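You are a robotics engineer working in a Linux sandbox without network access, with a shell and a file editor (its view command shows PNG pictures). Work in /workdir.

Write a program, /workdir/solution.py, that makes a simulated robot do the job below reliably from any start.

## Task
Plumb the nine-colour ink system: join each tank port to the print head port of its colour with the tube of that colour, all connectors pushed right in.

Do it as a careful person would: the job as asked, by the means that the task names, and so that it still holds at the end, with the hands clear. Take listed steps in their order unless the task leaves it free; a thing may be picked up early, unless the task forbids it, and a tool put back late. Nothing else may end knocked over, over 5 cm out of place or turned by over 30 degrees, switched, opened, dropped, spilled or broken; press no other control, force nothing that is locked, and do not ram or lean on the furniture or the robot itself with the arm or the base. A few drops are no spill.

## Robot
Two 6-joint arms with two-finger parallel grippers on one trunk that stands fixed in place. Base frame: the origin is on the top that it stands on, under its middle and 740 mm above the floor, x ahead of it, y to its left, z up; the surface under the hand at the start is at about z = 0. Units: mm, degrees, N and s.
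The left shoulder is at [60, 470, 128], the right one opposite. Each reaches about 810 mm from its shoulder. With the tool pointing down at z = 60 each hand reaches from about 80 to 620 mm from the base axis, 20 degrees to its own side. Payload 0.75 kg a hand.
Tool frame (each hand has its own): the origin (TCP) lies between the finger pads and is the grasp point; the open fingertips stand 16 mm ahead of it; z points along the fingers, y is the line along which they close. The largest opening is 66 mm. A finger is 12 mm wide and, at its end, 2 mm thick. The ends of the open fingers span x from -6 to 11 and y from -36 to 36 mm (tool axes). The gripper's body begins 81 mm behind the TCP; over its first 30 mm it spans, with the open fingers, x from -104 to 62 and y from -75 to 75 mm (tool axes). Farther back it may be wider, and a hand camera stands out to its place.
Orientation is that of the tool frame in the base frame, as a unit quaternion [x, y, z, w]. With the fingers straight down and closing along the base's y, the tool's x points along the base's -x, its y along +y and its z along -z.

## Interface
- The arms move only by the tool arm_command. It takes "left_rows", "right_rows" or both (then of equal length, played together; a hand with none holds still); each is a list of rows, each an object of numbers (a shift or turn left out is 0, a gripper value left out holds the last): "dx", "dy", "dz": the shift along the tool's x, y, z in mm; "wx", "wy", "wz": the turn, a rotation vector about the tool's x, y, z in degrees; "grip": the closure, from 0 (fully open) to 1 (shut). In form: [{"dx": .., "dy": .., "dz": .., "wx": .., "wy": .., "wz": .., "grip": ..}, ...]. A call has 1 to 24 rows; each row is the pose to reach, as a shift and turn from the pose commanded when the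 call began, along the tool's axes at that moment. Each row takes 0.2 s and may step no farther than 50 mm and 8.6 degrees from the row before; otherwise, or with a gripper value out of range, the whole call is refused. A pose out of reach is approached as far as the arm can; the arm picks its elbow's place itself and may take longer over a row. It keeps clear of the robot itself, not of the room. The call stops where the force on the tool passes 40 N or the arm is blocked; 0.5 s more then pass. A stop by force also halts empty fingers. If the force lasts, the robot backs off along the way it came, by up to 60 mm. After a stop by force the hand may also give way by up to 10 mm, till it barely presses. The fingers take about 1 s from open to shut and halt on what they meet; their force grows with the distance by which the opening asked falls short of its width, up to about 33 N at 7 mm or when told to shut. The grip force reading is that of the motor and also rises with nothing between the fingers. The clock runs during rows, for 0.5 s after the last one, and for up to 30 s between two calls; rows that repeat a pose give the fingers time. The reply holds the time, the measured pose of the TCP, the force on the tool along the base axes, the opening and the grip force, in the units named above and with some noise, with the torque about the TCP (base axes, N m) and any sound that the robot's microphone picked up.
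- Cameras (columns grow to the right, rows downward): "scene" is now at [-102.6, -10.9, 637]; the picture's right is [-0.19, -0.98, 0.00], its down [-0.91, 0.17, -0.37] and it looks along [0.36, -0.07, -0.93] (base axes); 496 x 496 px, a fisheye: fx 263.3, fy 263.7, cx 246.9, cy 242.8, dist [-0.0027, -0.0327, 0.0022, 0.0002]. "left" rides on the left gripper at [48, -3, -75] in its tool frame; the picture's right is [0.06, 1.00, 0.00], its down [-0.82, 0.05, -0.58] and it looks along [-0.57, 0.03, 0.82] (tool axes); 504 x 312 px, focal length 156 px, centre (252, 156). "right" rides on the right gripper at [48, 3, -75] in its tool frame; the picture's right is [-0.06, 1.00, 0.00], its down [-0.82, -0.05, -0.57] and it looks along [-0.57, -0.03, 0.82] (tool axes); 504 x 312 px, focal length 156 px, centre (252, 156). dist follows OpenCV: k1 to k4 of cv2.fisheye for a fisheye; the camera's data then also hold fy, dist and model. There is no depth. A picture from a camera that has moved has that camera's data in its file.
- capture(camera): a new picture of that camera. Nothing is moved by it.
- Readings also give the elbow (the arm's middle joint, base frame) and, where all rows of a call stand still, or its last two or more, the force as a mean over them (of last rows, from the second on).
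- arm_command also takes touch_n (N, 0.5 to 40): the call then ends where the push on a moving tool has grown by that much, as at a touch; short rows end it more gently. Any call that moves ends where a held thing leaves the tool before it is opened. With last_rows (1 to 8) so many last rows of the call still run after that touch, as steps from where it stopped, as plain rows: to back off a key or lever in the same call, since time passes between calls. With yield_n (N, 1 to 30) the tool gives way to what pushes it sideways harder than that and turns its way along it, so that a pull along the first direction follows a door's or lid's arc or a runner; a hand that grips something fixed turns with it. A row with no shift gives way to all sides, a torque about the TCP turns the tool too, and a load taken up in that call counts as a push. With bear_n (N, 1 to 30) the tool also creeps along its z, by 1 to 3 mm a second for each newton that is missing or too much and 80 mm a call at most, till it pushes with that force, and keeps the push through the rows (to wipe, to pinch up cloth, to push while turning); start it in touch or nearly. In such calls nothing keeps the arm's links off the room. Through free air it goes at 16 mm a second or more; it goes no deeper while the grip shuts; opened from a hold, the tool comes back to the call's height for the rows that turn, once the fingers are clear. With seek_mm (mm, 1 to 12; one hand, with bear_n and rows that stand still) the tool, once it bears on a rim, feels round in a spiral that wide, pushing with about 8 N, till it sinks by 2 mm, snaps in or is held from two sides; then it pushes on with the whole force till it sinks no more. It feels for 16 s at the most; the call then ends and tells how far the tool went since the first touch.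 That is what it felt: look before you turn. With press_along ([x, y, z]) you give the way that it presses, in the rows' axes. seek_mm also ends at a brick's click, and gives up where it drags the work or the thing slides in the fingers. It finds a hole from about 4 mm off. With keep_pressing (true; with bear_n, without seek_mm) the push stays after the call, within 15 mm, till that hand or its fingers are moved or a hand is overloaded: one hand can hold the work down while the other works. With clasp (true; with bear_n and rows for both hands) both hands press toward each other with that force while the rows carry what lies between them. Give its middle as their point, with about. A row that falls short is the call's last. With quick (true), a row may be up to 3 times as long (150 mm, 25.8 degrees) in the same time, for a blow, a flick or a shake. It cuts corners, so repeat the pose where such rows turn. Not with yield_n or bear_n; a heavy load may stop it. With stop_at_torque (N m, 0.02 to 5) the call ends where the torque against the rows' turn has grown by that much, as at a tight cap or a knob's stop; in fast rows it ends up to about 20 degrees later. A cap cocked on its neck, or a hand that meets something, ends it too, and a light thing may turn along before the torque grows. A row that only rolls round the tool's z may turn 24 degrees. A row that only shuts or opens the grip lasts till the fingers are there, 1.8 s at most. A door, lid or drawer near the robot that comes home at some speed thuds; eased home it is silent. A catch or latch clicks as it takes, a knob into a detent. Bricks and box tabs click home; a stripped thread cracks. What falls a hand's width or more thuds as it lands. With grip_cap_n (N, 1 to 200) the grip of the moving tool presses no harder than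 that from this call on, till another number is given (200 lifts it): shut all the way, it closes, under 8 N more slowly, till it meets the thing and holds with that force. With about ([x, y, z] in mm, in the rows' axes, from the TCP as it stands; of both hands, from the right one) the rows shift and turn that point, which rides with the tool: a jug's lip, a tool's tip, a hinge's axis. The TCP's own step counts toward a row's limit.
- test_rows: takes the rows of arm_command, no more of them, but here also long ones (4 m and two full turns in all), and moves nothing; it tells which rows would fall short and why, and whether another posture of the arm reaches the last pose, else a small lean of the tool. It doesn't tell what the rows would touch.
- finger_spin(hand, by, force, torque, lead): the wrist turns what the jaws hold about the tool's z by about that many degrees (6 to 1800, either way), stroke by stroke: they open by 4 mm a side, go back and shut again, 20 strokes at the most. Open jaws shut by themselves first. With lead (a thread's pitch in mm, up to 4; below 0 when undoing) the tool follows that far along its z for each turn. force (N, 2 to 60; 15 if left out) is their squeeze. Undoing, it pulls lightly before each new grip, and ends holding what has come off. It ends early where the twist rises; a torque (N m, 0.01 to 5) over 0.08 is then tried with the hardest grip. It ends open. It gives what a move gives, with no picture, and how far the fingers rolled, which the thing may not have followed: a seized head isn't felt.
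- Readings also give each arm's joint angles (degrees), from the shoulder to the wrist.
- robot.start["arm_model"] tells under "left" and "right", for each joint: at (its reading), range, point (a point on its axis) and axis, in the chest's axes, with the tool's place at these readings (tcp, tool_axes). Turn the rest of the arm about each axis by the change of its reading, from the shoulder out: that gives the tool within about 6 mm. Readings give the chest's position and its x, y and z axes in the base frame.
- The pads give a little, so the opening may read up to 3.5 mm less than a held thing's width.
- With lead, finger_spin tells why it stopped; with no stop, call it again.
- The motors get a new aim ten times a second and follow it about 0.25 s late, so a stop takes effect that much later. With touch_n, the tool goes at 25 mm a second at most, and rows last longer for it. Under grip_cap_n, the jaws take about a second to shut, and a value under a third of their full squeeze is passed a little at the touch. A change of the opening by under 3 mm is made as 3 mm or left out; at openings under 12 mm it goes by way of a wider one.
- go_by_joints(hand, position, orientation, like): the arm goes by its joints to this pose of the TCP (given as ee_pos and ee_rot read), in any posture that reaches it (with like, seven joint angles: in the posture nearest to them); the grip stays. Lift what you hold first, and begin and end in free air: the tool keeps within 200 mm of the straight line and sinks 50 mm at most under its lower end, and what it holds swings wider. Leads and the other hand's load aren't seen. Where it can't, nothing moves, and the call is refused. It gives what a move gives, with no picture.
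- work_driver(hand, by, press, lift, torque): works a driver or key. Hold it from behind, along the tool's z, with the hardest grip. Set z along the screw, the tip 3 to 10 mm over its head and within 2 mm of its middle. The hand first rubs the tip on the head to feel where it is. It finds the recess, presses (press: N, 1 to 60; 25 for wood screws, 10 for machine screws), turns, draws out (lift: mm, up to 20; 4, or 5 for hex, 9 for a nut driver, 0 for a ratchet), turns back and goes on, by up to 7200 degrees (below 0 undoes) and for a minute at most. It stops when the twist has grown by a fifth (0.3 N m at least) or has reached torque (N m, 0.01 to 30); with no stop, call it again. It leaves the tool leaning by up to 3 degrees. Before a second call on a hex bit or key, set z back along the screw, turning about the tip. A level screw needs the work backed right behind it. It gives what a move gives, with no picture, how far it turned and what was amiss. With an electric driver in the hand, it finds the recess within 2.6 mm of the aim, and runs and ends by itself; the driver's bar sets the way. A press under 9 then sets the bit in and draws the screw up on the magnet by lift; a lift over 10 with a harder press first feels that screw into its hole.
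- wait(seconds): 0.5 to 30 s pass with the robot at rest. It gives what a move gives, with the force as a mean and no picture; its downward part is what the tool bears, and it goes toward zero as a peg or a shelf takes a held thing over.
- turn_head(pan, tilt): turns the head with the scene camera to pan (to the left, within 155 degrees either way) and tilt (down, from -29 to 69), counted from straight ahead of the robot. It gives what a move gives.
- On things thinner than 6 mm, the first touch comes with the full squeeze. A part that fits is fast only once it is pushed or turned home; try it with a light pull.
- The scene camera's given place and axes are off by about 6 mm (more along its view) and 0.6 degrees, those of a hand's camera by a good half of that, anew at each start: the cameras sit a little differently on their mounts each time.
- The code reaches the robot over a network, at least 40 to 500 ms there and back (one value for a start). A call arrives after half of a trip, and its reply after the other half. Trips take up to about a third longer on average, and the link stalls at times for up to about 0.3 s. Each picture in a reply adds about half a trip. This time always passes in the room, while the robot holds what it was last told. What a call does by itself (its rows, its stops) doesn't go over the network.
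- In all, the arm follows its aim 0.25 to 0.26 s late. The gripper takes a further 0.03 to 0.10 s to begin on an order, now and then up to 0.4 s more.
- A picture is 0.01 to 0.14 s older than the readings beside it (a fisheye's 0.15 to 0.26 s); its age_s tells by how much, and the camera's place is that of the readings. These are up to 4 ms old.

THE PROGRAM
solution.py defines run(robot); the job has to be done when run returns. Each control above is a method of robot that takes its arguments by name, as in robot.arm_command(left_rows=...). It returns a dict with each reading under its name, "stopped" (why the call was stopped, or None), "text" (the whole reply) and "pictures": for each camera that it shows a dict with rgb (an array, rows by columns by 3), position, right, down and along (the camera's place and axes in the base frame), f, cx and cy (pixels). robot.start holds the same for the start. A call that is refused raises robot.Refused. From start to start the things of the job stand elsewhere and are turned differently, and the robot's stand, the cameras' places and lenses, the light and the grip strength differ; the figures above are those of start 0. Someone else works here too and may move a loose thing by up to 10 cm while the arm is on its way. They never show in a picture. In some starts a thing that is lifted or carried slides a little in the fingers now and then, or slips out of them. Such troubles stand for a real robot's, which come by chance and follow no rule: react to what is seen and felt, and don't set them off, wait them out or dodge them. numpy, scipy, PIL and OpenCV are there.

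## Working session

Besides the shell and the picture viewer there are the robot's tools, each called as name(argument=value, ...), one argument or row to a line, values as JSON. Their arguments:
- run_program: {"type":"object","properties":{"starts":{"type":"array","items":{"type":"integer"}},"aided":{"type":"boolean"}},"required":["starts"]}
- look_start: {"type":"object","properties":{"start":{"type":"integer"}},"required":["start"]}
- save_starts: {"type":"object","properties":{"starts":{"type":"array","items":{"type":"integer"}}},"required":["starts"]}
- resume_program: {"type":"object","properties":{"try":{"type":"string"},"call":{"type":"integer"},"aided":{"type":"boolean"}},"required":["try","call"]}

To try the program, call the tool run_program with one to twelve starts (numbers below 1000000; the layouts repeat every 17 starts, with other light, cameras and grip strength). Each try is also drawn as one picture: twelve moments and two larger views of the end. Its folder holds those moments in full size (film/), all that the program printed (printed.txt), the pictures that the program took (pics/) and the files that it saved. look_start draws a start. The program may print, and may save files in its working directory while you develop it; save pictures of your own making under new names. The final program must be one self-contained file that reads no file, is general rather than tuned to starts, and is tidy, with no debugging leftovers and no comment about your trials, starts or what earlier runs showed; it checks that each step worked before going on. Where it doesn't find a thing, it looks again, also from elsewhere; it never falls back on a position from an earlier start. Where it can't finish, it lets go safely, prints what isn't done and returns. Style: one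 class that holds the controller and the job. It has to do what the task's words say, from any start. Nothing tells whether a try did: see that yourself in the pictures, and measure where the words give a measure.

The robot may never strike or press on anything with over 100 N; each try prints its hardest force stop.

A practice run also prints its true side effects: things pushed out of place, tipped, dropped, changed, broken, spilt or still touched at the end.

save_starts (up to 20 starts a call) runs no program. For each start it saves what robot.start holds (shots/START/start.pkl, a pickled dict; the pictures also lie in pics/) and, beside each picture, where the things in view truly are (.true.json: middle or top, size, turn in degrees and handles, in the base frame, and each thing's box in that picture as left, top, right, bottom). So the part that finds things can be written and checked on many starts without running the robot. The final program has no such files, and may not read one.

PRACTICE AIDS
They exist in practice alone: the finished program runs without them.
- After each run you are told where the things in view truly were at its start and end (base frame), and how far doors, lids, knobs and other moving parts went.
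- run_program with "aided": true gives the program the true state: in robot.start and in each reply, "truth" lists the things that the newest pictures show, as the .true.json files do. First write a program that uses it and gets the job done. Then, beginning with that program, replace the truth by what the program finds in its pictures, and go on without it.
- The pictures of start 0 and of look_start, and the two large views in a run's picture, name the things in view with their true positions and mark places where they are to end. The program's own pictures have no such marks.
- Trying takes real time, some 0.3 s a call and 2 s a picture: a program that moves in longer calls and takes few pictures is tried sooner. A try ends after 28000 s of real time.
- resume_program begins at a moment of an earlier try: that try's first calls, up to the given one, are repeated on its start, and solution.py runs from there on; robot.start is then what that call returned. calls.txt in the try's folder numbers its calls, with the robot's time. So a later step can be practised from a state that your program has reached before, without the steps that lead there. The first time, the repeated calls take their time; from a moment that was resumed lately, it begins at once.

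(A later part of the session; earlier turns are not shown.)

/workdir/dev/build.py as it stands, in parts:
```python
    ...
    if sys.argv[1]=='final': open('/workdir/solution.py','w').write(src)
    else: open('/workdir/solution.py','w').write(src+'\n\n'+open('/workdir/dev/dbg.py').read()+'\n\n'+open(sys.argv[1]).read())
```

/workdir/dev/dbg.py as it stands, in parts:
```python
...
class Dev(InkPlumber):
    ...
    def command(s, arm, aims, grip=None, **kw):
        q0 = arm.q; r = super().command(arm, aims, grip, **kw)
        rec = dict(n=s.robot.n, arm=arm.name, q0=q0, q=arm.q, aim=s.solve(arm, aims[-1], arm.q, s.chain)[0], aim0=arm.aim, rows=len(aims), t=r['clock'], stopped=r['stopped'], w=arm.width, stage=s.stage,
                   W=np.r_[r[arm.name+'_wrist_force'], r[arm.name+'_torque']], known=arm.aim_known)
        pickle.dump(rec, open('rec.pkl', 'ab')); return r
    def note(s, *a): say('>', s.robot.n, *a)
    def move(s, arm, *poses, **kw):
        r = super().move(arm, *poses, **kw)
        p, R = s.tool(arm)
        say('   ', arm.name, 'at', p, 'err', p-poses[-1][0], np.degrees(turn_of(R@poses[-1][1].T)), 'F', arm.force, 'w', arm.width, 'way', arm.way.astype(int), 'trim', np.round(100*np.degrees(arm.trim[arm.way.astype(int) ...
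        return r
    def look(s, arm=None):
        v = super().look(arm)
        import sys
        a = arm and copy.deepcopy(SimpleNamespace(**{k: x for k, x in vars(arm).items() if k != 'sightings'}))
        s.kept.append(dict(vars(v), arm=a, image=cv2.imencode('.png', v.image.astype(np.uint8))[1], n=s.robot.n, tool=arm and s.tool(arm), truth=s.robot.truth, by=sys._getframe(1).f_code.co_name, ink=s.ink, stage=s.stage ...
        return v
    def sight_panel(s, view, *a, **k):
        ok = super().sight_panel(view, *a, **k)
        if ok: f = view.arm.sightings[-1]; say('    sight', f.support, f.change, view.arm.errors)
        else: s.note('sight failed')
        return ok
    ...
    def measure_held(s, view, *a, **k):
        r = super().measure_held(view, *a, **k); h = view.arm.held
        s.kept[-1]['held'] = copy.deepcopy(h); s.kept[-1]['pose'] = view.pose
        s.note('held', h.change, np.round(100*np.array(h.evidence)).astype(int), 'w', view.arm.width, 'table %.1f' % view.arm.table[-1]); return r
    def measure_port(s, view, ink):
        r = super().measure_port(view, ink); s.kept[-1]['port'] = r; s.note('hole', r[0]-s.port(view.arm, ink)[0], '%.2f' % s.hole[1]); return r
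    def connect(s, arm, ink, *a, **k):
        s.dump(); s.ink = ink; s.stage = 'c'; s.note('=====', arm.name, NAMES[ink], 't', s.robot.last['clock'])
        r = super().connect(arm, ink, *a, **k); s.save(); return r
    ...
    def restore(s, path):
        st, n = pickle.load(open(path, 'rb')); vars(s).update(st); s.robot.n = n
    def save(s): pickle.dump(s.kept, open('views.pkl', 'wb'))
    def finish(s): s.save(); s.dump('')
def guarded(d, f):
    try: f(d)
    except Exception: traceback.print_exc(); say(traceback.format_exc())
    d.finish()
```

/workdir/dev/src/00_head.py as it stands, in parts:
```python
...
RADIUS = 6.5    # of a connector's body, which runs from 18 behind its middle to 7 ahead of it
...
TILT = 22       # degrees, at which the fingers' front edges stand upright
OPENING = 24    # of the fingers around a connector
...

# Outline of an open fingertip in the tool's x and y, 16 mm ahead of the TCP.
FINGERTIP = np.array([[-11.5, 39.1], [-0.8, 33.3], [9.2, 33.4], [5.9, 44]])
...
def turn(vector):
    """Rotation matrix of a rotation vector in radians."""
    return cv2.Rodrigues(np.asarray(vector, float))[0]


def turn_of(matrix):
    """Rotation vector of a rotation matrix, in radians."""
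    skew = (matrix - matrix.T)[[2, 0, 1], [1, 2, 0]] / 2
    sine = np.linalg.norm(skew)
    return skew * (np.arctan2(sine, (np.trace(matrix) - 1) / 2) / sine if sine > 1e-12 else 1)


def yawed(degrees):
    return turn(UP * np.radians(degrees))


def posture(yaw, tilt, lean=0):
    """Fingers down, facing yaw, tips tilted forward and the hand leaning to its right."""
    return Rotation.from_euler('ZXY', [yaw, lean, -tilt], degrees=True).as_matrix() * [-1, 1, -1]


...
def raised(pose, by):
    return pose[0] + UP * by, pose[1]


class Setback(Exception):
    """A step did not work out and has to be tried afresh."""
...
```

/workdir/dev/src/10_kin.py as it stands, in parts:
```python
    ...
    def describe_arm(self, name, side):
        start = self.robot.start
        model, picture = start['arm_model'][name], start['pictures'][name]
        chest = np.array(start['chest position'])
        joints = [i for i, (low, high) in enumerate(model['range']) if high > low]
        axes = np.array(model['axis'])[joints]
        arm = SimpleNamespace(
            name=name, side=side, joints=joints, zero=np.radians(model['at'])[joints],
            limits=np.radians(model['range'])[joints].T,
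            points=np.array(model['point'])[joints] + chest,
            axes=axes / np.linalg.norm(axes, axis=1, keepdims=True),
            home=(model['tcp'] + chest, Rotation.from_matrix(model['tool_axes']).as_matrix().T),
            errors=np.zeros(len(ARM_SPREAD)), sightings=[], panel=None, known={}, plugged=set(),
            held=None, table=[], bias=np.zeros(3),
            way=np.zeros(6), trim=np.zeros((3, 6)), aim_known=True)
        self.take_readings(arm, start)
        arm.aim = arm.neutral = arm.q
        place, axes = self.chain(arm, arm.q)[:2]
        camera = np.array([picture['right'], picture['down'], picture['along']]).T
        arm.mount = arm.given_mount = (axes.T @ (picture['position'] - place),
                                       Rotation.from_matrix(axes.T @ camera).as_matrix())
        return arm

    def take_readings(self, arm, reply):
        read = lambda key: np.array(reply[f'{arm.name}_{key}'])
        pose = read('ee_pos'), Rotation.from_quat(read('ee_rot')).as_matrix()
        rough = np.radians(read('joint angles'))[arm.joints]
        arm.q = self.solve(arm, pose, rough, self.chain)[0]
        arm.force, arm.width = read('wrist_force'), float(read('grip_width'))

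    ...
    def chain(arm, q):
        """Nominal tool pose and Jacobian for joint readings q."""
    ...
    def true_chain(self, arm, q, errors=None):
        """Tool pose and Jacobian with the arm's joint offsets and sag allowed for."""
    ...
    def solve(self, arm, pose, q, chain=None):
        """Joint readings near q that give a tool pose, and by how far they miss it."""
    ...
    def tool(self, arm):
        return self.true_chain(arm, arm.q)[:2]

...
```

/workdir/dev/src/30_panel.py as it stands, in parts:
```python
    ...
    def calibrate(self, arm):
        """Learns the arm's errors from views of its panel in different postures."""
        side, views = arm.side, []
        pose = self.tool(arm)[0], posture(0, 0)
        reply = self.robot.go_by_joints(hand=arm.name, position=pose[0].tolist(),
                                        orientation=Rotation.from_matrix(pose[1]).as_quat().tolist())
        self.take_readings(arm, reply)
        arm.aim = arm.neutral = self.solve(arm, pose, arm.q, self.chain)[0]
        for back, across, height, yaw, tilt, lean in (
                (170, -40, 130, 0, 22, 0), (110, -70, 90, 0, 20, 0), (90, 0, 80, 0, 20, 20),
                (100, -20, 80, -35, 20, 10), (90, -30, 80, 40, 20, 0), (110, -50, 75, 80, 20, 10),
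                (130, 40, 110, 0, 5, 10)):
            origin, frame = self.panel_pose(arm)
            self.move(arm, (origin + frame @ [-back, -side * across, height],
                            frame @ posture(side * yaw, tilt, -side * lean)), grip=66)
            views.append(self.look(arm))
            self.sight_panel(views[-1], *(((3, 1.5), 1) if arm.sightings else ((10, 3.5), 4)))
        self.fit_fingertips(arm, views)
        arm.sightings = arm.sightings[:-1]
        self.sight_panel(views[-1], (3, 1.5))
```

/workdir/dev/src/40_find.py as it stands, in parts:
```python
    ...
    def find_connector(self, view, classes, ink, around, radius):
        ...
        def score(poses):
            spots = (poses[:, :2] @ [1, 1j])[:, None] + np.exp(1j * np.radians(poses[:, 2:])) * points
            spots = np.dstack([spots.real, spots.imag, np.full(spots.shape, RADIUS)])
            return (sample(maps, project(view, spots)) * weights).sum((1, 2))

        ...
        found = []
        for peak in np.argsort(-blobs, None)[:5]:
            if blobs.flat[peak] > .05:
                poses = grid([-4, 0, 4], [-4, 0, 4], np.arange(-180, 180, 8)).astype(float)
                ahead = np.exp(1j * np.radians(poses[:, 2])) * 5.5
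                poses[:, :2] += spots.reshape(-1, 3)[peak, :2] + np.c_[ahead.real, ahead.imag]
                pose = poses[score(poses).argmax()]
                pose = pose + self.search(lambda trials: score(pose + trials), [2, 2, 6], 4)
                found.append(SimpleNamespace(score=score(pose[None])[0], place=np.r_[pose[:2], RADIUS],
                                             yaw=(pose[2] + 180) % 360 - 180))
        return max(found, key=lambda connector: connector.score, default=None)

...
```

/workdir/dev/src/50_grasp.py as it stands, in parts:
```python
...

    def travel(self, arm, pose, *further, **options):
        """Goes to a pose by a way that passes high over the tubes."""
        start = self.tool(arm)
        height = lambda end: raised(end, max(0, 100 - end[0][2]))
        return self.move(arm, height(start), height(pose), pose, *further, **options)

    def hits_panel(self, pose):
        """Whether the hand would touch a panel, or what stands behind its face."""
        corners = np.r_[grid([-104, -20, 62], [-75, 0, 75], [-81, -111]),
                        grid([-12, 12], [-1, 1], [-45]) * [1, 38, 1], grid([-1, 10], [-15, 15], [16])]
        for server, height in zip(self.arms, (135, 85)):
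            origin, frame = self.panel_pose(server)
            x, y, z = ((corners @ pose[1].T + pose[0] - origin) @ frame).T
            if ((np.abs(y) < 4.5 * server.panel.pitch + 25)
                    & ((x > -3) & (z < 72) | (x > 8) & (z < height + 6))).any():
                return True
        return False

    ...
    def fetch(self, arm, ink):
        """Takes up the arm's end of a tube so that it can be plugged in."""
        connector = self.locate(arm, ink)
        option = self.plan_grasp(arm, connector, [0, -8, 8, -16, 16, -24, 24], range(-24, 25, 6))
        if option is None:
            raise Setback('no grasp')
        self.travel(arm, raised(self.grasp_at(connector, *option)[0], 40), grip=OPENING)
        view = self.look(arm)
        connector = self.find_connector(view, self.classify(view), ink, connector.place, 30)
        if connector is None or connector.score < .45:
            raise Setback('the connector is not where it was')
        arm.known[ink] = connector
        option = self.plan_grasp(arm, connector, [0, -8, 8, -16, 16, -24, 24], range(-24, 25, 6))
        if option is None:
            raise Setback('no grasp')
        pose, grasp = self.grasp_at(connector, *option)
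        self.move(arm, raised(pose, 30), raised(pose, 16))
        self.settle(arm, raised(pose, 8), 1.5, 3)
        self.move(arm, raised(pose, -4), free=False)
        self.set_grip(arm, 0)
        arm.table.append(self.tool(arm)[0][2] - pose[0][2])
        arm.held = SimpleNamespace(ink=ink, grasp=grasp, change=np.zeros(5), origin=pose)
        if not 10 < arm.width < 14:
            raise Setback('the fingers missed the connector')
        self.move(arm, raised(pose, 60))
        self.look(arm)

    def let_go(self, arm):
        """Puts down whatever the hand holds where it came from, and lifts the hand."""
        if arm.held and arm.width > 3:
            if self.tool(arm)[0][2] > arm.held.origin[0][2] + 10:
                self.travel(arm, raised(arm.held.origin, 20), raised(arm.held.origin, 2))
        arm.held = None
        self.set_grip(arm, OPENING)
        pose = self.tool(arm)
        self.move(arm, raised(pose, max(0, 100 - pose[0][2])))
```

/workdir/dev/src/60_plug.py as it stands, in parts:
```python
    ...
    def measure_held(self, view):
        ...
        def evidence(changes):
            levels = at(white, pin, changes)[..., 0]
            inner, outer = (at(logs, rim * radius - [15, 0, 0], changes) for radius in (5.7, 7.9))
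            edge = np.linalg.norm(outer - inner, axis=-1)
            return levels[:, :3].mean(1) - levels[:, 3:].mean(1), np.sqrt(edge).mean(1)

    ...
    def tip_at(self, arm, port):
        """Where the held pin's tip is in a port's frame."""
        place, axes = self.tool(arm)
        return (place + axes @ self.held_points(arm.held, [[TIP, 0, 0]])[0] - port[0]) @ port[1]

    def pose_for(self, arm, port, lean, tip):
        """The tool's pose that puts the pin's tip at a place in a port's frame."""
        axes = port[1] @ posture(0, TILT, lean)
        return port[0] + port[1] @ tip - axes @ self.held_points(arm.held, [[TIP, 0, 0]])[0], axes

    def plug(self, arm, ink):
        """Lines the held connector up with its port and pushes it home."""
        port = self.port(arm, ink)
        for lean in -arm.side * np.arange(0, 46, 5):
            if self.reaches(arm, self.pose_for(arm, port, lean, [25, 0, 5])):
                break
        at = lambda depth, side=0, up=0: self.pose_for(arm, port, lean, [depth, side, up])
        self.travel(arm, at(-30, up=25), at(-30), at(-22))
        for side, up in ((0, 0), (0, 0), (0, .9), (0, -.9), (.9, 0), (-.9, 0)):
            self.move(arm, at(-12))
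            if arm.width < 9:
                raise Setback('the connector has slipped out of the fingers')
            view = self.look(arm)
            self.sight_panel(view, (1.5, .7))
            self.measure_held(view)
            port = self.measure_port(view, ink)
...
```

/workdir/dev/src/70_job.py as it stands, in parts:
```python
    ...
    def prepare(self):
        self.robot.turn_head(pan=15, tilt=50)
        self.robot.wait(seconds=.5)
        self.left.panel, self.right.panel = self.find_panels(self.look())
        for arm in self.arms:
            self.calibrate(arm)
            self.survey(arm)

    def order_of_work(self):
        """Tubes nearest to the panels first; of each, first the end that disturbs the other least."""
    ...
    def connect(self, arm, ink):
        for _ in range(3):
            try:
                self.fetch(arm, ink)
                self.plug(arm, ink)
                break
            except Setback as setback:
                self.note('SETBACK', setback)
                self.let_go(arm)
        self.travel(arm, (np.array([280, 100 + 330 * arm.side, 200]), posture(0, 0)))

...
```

View /workdir/pics/a.png

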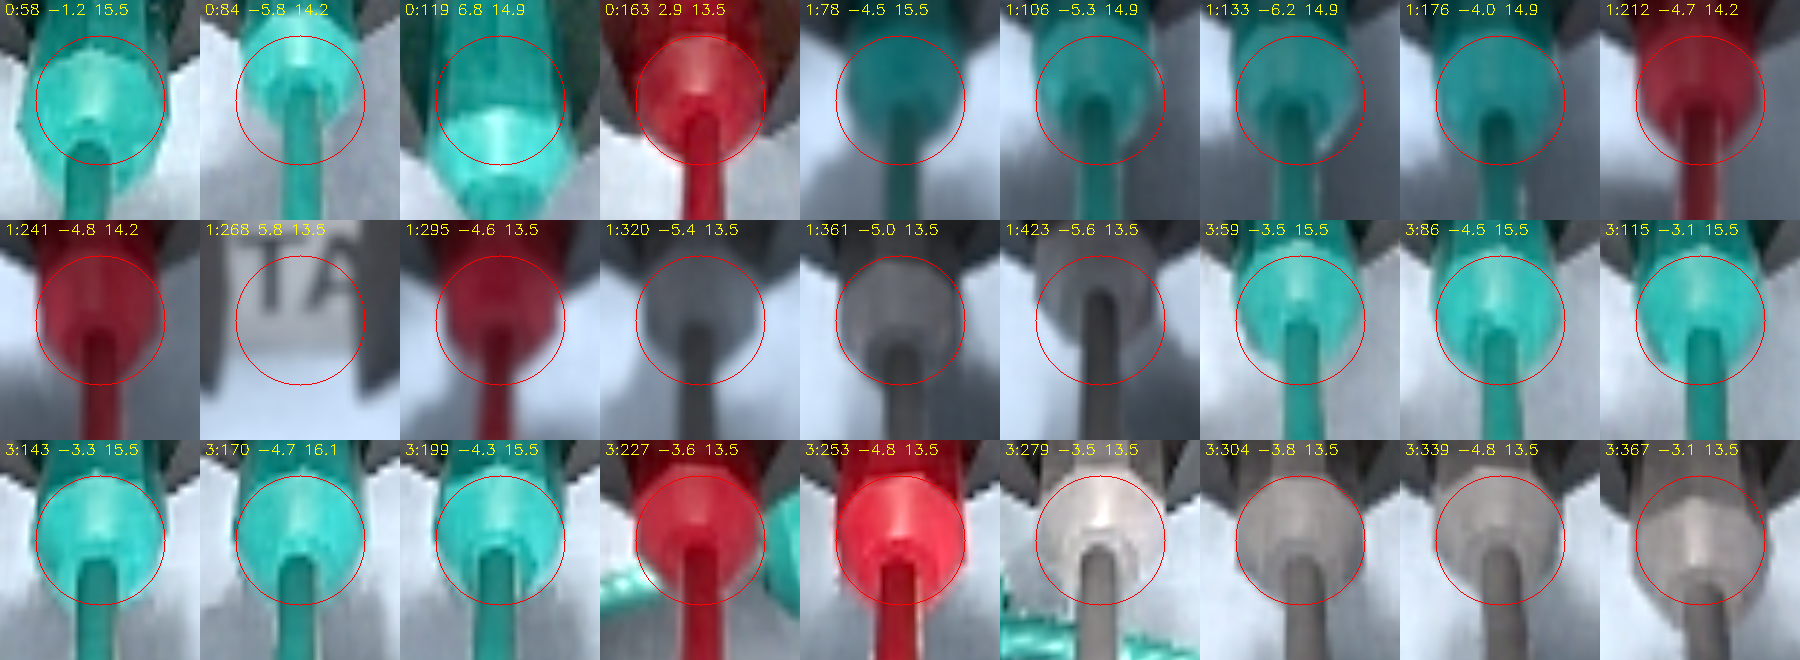

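```bash
cd /workdir; cat > dev/src/20_move.py <<'E'
    # ---------------------------------------------------------------- motion

    def lag(self, arm, q, way):
        """How far the command has to lead joints that move in the directions way."""
        place, axes, jacobian = self.chain(arm, q)
        reach = np.linalg.norm((place - 200 * axes[:, 2] - arm.points[0])[:2]) / 400
        weight = np.array([0, -1.2 * reach, -.35, jacobian[2, 3] / 600, jacobian[2, 4] / 600, 0])
        friction = np.array([.13, .55 * reach + .47, .41, .1, .17, .12])
        return np.radians(weight + friction * way)

    @staticmethod
    def between(start, end, step, angle):
        """Poses along the straight way to end, at most step mm and angle degrees apart."""
        shift, spin = end[0] - start[0], turn_of(end[1] @ start[1].T)
        count = int(max(np.linalg.norm(shift) / step, np.degrees(np.linalg.norm(spin)) / angle)) + 1
        return [(start[0] + shift * t, turn(spin * t) @ start[1])
                for t in np.arange(1, count + 1) / count]

    def command(self, arm, poses, grip=None):
        """Plays nominal poses as one call of rows, from the pose that was commanded last."""
        place, axes = arm.aim
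        rows = []
        for pose in poses:
            values = np.r_[axes.T @ (pose[0] - place), np.degrees(turn_of(axes.T @ pose[1]))]
            rows.append(dict(zip(('dx', 'dy', 'dz', 'wx', 'wy', 'wz'), values.tolist())))
            if grip is not None:
                rows[-1]['grip'] = float(np.clip(1 - grip / 65.5, 0, 1))
        reply = self.robot.arm_command(**{arm.name + '_rows': rows})
        self.take_readings(arm, reply)
        arm.aim = poses[-1]
        if reply['stopped'] or 'out of reach' in reply['text']:
            arm.anchored = False
        if reply['stopped']:
            arm.plan, arm.way = arm.q, np.zeros(6)
            arm.aim = self.chain(arm, arm.q + self.lag(arm, arm.q, arm.way))[:2]
        return reply

    def play(self, arm, aims, grip=None, hold=2):
        """Commands a series of joint angles, and holds the last so that the arm settles."""
        poses = [arm.aim]
        for aim in aims:
            poses += self.between(poses[-1], self.chain(arm, aim)[:2], 49, 8.4)
        poses += poses[-1:] * hold
        for first in range(1, len(poses), 24):
            reply = self.command(arm, poses[first:first + 24], grip)
            if reply['stopped']:
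                break
        return reply

    def move(self, arm, *poses, grip=None, hold=2):
        """Moves the tool through true poses, leading each joint by its friction and weight."""
        q, way, pose, aims = arm.plan, arm.way, self.true_chain(arm, arm.plan)[:2], []
        for goal in poses:
            for pose in self.between(pose, (goal[0] + arm.trim, goal[1]), 38, 7.2):
                target, miss = self.solve(arm, pose, q)
                if miss > 60:
                    raise Setback('a pose is out of reach')
                way = np.where(np.abs(target - q) > np.radians(.02), np.sign(target - q), way)
                q = target
                aims.append(q + self.lag(arm, q, way))
        arm.plan, arm.way = q, way
        return self.play(arm, aims, grip, hold)

    def glide(self, arm, pose, gain=.6):
        """A step of a straight approach. What it misses by is returned, and made up for next time."""
        self.move(arm, pose)
        miss = pose[0] - self.tool(arm)[0]
        arm.trim = np.clip(arm.trim + gain * miss, -4, 4)
        return miss

    def travel(self, arm, pose, *further, grip=None):
        """Goes to a pose by a way that passes high over the tubes."""
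        arm.trim = np.zeros(3)
        high = lambda end: raised(end, max(0, 95 - end[0][2]))
        if not arm.anchored:
            self.move(arm, high(self.tool(arm)))
            self.anchor(arm, self.chain(arm, arm.q)[:2])
        start = self.true_chain(arm, arm.plan)[:2]
        poses = [high(start)] * bool(start[0][2] < 85) + [high(pose)] * bool(pose[0][2] < 85)
        if self.move(arm, *poses, pose, *further, grip=grip)['stopped']:
            raise Setback('the hand met something on its way')

    def anchor(self, arm, pose):
        """Commands a pose outright, since after a stop the last command is only roughly known."""
        self.take_readings(arm, self.robot.go_by_joints(
            hand=arm.name, position=pose[0].tolist(),
            orientation=Rotation.from_matrix(pose[1]).as_quat().tolist()))
        arm.aim, arm.plan, arm.way, arm.anchored = pose, arm.q, np.zeros(6), True

    def push(self, arm, pose, force):
        """Holds the tool at a pose and winds up the soft joints so that it exerts a force."""
        arm.plan = self.solve(arm, pose, arm.plan)[0]
        windup = force @ self.chain(arm, arm.plan)[2][:3] / STIFFNESS
        return self.play(arm, [arm.plan + self.lag(arm, arm.plan, arm.way) + windup], hold=3)

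    def relax(self, arm):
        """Lets the arm rest where it is, pressing on nothing."""
        arm.plan, arm.way = arm.q, np.zeros(6)
        self.play(arm, [arm.q + self.lag(arm, arm.q, arm.way)], hold=0)

    def set_grip(self, arm, width):
        return self.command(arm, [arm.aim], width)

E
python3 - <<'E'
p='dev/src/00_head.py'; s=open(p).read()
s=s.replace("# Outline of an open","""# Of the joints from the shoulder out, in N mm per radian.
STIFFNESS = np.array([140, 400, 350, 55, 125, 15]) * 1000

# Outline of an open""")
open(p,'w').write(s)
p='dev/src/10_kin.py'; s=open(p).read()
s=s.replace("way=np.zeros(6), trim=np.zeros((3, 6)), aim_known=True)","way=np.zeros(6), trim=np.zeros(3), anchored=False)")
s=s.replace("arm.aim = arm.neutral = arm.q\n        place, axes = self.chain","arm.plan = arm.neutral = arm.q\n        place, axes = arm.aim = self.chain")
s=s.replace("arm.force, arm.width = read('wrist_force'), float(read('grip_width'))","arm.force, arm.width, arm.squeeze = read('wrist_force'), float(read('grip_width')), read('grasp_force')")
open(p,'w').write(s)
p='dev/src/30_panel.py'; s=open(p).read()
a=s.index("        pose = self.tool(arm)[0], posture(0, 0)"); b=s.index("        for back, across")
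s=s[:a]+"        self.anchor(arm, (self.tool(arm)[0], posture(0, 0)))\n        arm.neutral = arm.q\n"+s[b:]
open(p,'w').write(s)
p='dev/src/50_grasp.py'; s=open(p).read()
a=s.index("    def travel("); b=s.index("    def hits_panel")
s=s[:a]+s[b:]
a=s.index("        self.move(arm, raised(pose, 30)"); b=s.index("    def let_go")
s=s[:a]+'''        self.move(arm, raised(pose, 32), raised(pose, 22))
        arm.trim = raised(pose, 22)[0] - self.tool(arm)[0]
        table = np.median(arm.table[-5:]) if arm.table else 1
        self.glide(arm, raised(pose, table + 9))
        for below in (2.5, 5, 7.5):
            self.move(arm, raised(pose, table - below))
            height = self.tool(arm)[0][2] - pose[0][2]
            if height > table - below + 1.3:
                break
        self.relax(arm)
        self.set_grip(arm, 0)
        arm.table.append(height)
        arm.held = SimpleNamespace(ink=ink, grasp=grasp, change=np.zeros(5), origin=raised(pose, height))
        self.note('closed', self.tool(arm)[0] - pose[0], 'table %.1f' % height, arm.width, arm.squeeze)
        if not (10 < arm.width < 14 and arm.squeeze > 12):
            raise Setback('the fingers missed the connector')
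        self.move(arm, raised(pose, 78))
        self.measure_held(self.look(arm))

'''+s[b:]
s=s.replace("self.move(arm, raised(pose, max(0, 100 - pose[0][2])))","self.move(arm, raised(pose, max(0, 95 - pose[0][2])))")
open(p,'w').write(s)
p='dev/src/40_find.py'; s=open(p).read()
s=s.replace("""                found.append(SimpleNamespace(score=score(pose[None])[0], place=np.r_[pose[:2], RADIUS],
""","""                axis, sight = yawed(pose[2])[:, 0], np.r_[pose[:2], RADIUS] - view.pose[0]
                hidden = 4.2 * max(0, axis @ sight / -sight[2])
                found.append(SimpleNamespace(score=score(pose[None])[0], place=np.r_[pose[:2], RADIUS] - hidden * axis,
""")
open(p,'w').write(s)
p='dev/src/60_plug.py'; s=open(p).read()
s=s.replace("rim * radius - [15, 0, 0], changes) for radius in (5.7, 7.9))","rim * radius - [14.3, 0, 0], changes) for radius in (5.2, 7.3))")
s=s.replace("axes = port[1] @ posture(0, TILT, lean)","axes = port[1] @ posture(0, np.clip(TILT - arm.held.change[3], 15, 34), lean)")
a=s.index("        self.travel(arm, at(-30, up=25)"); b=s.index("    def note")
s=s[:a]+'''        self.travel(arm, at(-32, up=25), at(-32), at(-23))
        arm.trim = at(-23)[0] - self.tool(arm)[0]
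        for side, up in ((0, 0), (0, 0), (0, .9), (0, -.9), (.9, 0), (-.9, 0)):
            self.glide(arm, at(-13))
            if arm.width < 9:
                raise Setback('the connector has slipped out of the fingers')
            view = self.look(arm)
            self.sight_panel(view, (1.5, .7))
            self.measure_held(view)
            port = self.measure_port(view, ink)
            self.glide(arm, at(-6, side, up))
            for depth in (-2.5, -1.3):
                miss = self.glide(arm, at(depth, side, up))
                self.note('before', self.tip_at(arm, port))
                if np.linalg.norm((miss @ port[1])[1:]) < .6:
                    break
            self.move(arm, at(2, side, up))
            first, free = self.tip_at(arm, port), arm.force
            self.push(arm, at(*first + [1, 0, 0]), 6 * port[1][:, 0])
            tip = self.tip_at(arm, port)
            self.note('tap', first, tip, free, arm.force - free)
            if tip[0] > 3.2 or tip[0] - first[0] > 1.6:
                across = tip[1:]
                for force in (10, 14, 18, 22, 26):
                    reply = self.push(arm, at(tip[0] + 1, *across), force * port[1][:, 0])
                    tip = self.tip_at(arm, port)
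                    self.note('push', force, tip, arm.force - free, np.degrees(turn_of(self.tool(arm)[1] @ at(0)[1].T)), 'snap' in reply['text'])
                    if 'snap' in reply['text']:
                        break
                else:
                    self.look(arm)
                    self.relax(arm)
                    self.move(arm, at(-23))
                    raise Setback('the connector did not snap in')
                self.relax(arm)
                self.set_grip(arm, OPENING)
                self.look(arm)
                self.move(arm, at(tip[0] - 8, tip[1] + 25 * np.tan(np.radians(-lean)), 25), at(-10, 60 * np.tan(np.radians(-lean)), 60), hold=0)
                arm.held = None
                arm.plugged.add(ink)
                return
            self.look(arm)
            self.relax(arm)
            self.move(arm, at(-23))
        raise Setback('the pin does not enter its port')

'''+s[b:]
open(p,'w').write(s)
p='dev/dbg.py'; s=open(p).read()
s=s.replace("aim0=arm.aim, ","").replace("known=arm.aim_known","known=arm.anchored")
s=s.replace("'trim', np.round(100*np.degrees(arm.trim[arm.way.astype(int), range(6)])).astype(int))","'trim', arm.trim)")
s=s.replace("vars(s).update(st); s.robot.n = n","""vars(s).update(st); s.robot.n = n
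        for a in s.arms:
            if not hasattr(a, 'plan'): a.plan = a.q; a.aim = s.chain(a, a.aim)[:2]; a.trim = np.zeros(3); a.anchored = False""")
s=s.replace(", 'w', view.arm.width, 'table %.1f' % view.arm.table[-1])",")")
open(p,'w').write(s)
E
cat > dev/e7.py <<'E'
def job(d):
    d.prepare()
    for arm, ink in d.order_of_work()[:6]: d.connect(arm, ink)
    d.look()
def run(robot): guarded(Dev(robot), job)
E
sed -i 's/for _ in range(3):/for _ in range(1):/' dev/src/70_job.py; python3 dev/build.py dev/e7.py; python3 -m pyflakes solution.py 2>/dev/null | head
```

```text
(no output)
```

run_program(
  starts=[0,1,3],
)

```text
start 0: the program ran to its end; ended at 352 s after 221 calls; force stops 0; side effects: none; picture: runs/019_start0/film.png
truly, at the start (base frame, mm): yellow ink tube middle [183.0, 65.0, 3.0]; yellow tube connector middle [150.0, 356.0, 6.0], turned 6.0 degrees; yellow tube connector middle [215.0, -226.0, 6.0], turned 6.0 degrees; blue ink tube middle [237.0, 171.0, 3.0]; blue tube connector middle [241.0, 464.0, 6.0], turned -1.0 degrees; blue tube connector middle [233.0, -122.0, 6.0], turned -1.0 degrees; orange ink tube middle [278.0, 75.0, 3.0]; orange tube connector middle [276.0, 368.0, 6.0], turned 0.0 degrees; orange tube connector middle [279.0, -218.0, 6.0], turned 0.0 degrees; black ink tube middle [310.0, 134.0, 3.0]; black tube connector middle [366.0, 418.0, 6.0], turned -22.0 degrees; black tube connector middle [300.0, -158.0, 6.0], turned 0.0 degrees; pink ink tube middle [306.0, 186.0, 3.0]; pink tube connector middle [283.0, 478.0, 6.0], turned 5.0 degrees; pink tube connector middle [318.0, -107.0, 6.0], turned 2.0 degrees; green ink tube middle [357.0, 117.0, 3.0]
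truly, at the end (base frame, mm): yellow ink tube middle [183.0, 65.0, 3.0]; yellow tube connector middle [150.0, 356.0, 6.0], turned 6.0 degrees; yellow tube connector middle [215.0, -226.0, 6.0], turned 6.0 degrees; blue ink tube middle [237.0, 171.0, 3.0]; blue tube connector middle [233.0, -122.0, 6.0], turned -1.0 degrees; orange ink tube middle [278.0, 75.0, 3.0]; orange tube connector middle [279.0, -218.0, 6.0], turned 0.0 degrees; black ink tube middle [310.0, 134.0, 3.0]; black tube connector middle [300.0, -158.0, 6.0], turned 0.0 degrees; pink ink tube middle [304.0, 186.0, 3.0]; pink tube connector middle [319.0, -106.0, 6.0], turned 4.0 degrees; green ink tube middle [350.0, 117.0, 3.0]; grey ink tube middle [383.0, 200.0, 15.0]; grey tube connector middle [488.0, 409.0, 40.0], turned -88.0 degrees; red ink tube middle [414.0, 177.0, 12.0]; red tube connector middle [488.0, 295.0, 40.0], turned -87.0 degrees

start 1: the program ran to its end; ended at 406 s after 319 calls; force stops 0; side effects: none; picture: runs/019_start1/film.png
truly, at the start (base frame, mm): yellow ink tube middle [159.0, 156.0, 3.0]; yellow tube connector middle [203.0, 446.0, 6.0], turned -9.0 degrees; yellow tube connector middle [115.0, -134.0, 6.0], turned -9.0 degrees; blue ink tube middle [240.0, 132.0, 3.0]; blue tube connector middle [240.0, 425.0, 6.0], turned 0.0 degrees; blue tube connector middle [240.0, -161.0, 6.0], turned 0.0 degrees; orange ink tube middle [313.0, 2.0, 3.0]; orange tube connector middle [267.0, 291.0, 6.0], turned 5.0 degrees; orange tube connector middle [354.0, -287.0, 6.0], turned 9.0 degrees; black ink tube middle [297.0, 185.0, 3.0]; black tube connector middle [304.0, 478.0, 6.0], turned -2.0 degrees; black tube connector middle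 [287.0, -108.0, 6.0], turned -2.0 degrees; pink ink tube middle [343.0, 212.0, 3.0]; pink tube connector middle [353.0, 504.0, 6.0], turned -2.0 degrees; pink tube connector middle [333.0, -81.0, 7.0], turned -2.0 degrees; green ink tube middle [360.0, 132.0, 3.0]
truly, at the end (base frame, mm): yellow ink tube middle [159.0, 156.0, 3.0]; yellow tube connector middle [115.0, -134.0, 6.0], turned -9.0 degrees; blue ink tube middle [240.0, 132.0, 3.0]; blue tube connector middle [240.0, -161.0, 6.0], turned 0.0 degrees; orange ink tube middle [313.0, 2.0, 3.0]; orange tube connector middle [354.0, -287.0, 6.0], turned 9.0 degrees; black ink tube middle [297.0, 185.0, 3.0]; black tube connector middle [287.0, -108.0, 6.0], turned -2.0 degrees; pink ink tube middle [343.0, 212.0, 3.0]; pink tube connector middle [333.0, -81.0, 7.0], turned -2.0 degrees; green ink tube middle [352.0, 133.0, 3.0]; green tube connector middle [360.0, -159.0, 6.0], turned 2.0 degrees; grey ink tube middle [386.0, 202.0, 14.0]; grey tube connector middle [488.0, 409.0, 40.0], turned -85.0 degrees; red ink tube middle [385.0, 104.0, 14.0]; red tube connector middle [488.0, 295.0, 40.0], turned -86.0 degrees

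start 3: the program ran to its end; ended at 472 s after 302 calls; force stops 0; side effects: none; picture: runs/019_start3/film.png
truly, at the start (base frame, mm): yellow ink tube middle [181.0, 188.0, 3.0]; yellow tube connector middle [197.0, 481.0, 6.0], turned -3.0 degrees; yellow tube connector middle [166.0, -104.0, 6.0], turned -3.0 degrees; blue ink tube middle [245.0, 197.0, 3.0]; blue tube connector middle [263.0, 490.0, 6.0], turned -4.0 degrees; blue tube connector middle [230.0, -95.0, 7.0], turned -4.0 degrees; orange ink tube middle [250.0, 92.0, 3.0]; orange tube connector middle [298.0, 379.0, 7.0], turned -27.0 degrees; orange tube connector middle [232.0, -200.0, 6.0], turned -3.0 degrees; black ink tube middle [284.0, 144.0, 3.0]; black tube connector middle [274.0, 437.0, 6.0], turned 2.0 degrees; black tube connector middle [295.0, -149.0, 6.0], turned 2.0 degrees; pink ink tube middle [322.0, 151.0, 3.0]; pink tube connector middle [314.0, 444.0, 6.0], turned 1.0 degrees; pink tube connector middle [329.0, -142.0, 6.0], turned 1.0 degrees; green ink tube middle [360.0, 132.0, 3.0]
truly, at the end (base frame, mm): yellow ink tube middle [181.0, 188.0, 3.0]; yellow tube connector middle [197.0, 481.0, 6.0], turned -3.0 degrees; yellow tube connector middle [166.0, -104.0, 6.0], turned -3.0 degrees; blue ink tube middle [245.0, 197.0, 3.0]; blue tube connector middle [230.0, -95.0, 7.0], turned -4.0 degrees; orange ink tube middle [250.0, 92.0, 3.0]; orange tube connector middle [232.0, -200.0, 6.0], turned -3.0 degrees; black ink tube middle [284.0, 144.0, 3.0]; black tube connector middle [295.0, -149.0, 6.0], turned 2.0 degrees; pink ink tube middle [319.0, 152.0, 3.0]; pink tube connector middle [329.0, -141.0, 6.0], turned 1.0 degrees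; green ink tube middle [355.0, 132.0, 3.0]; green tube connector middle [360.0, -161.0, 6.0], turned 0.0 degrees; grey ink tube middle [370.0, 218.0, 15.0]; grey tube connector middle [488.0, 409.0, 40.0], turned -90.0 degrees; red ink tube middle [377.0, 95.0, 15.0]
```

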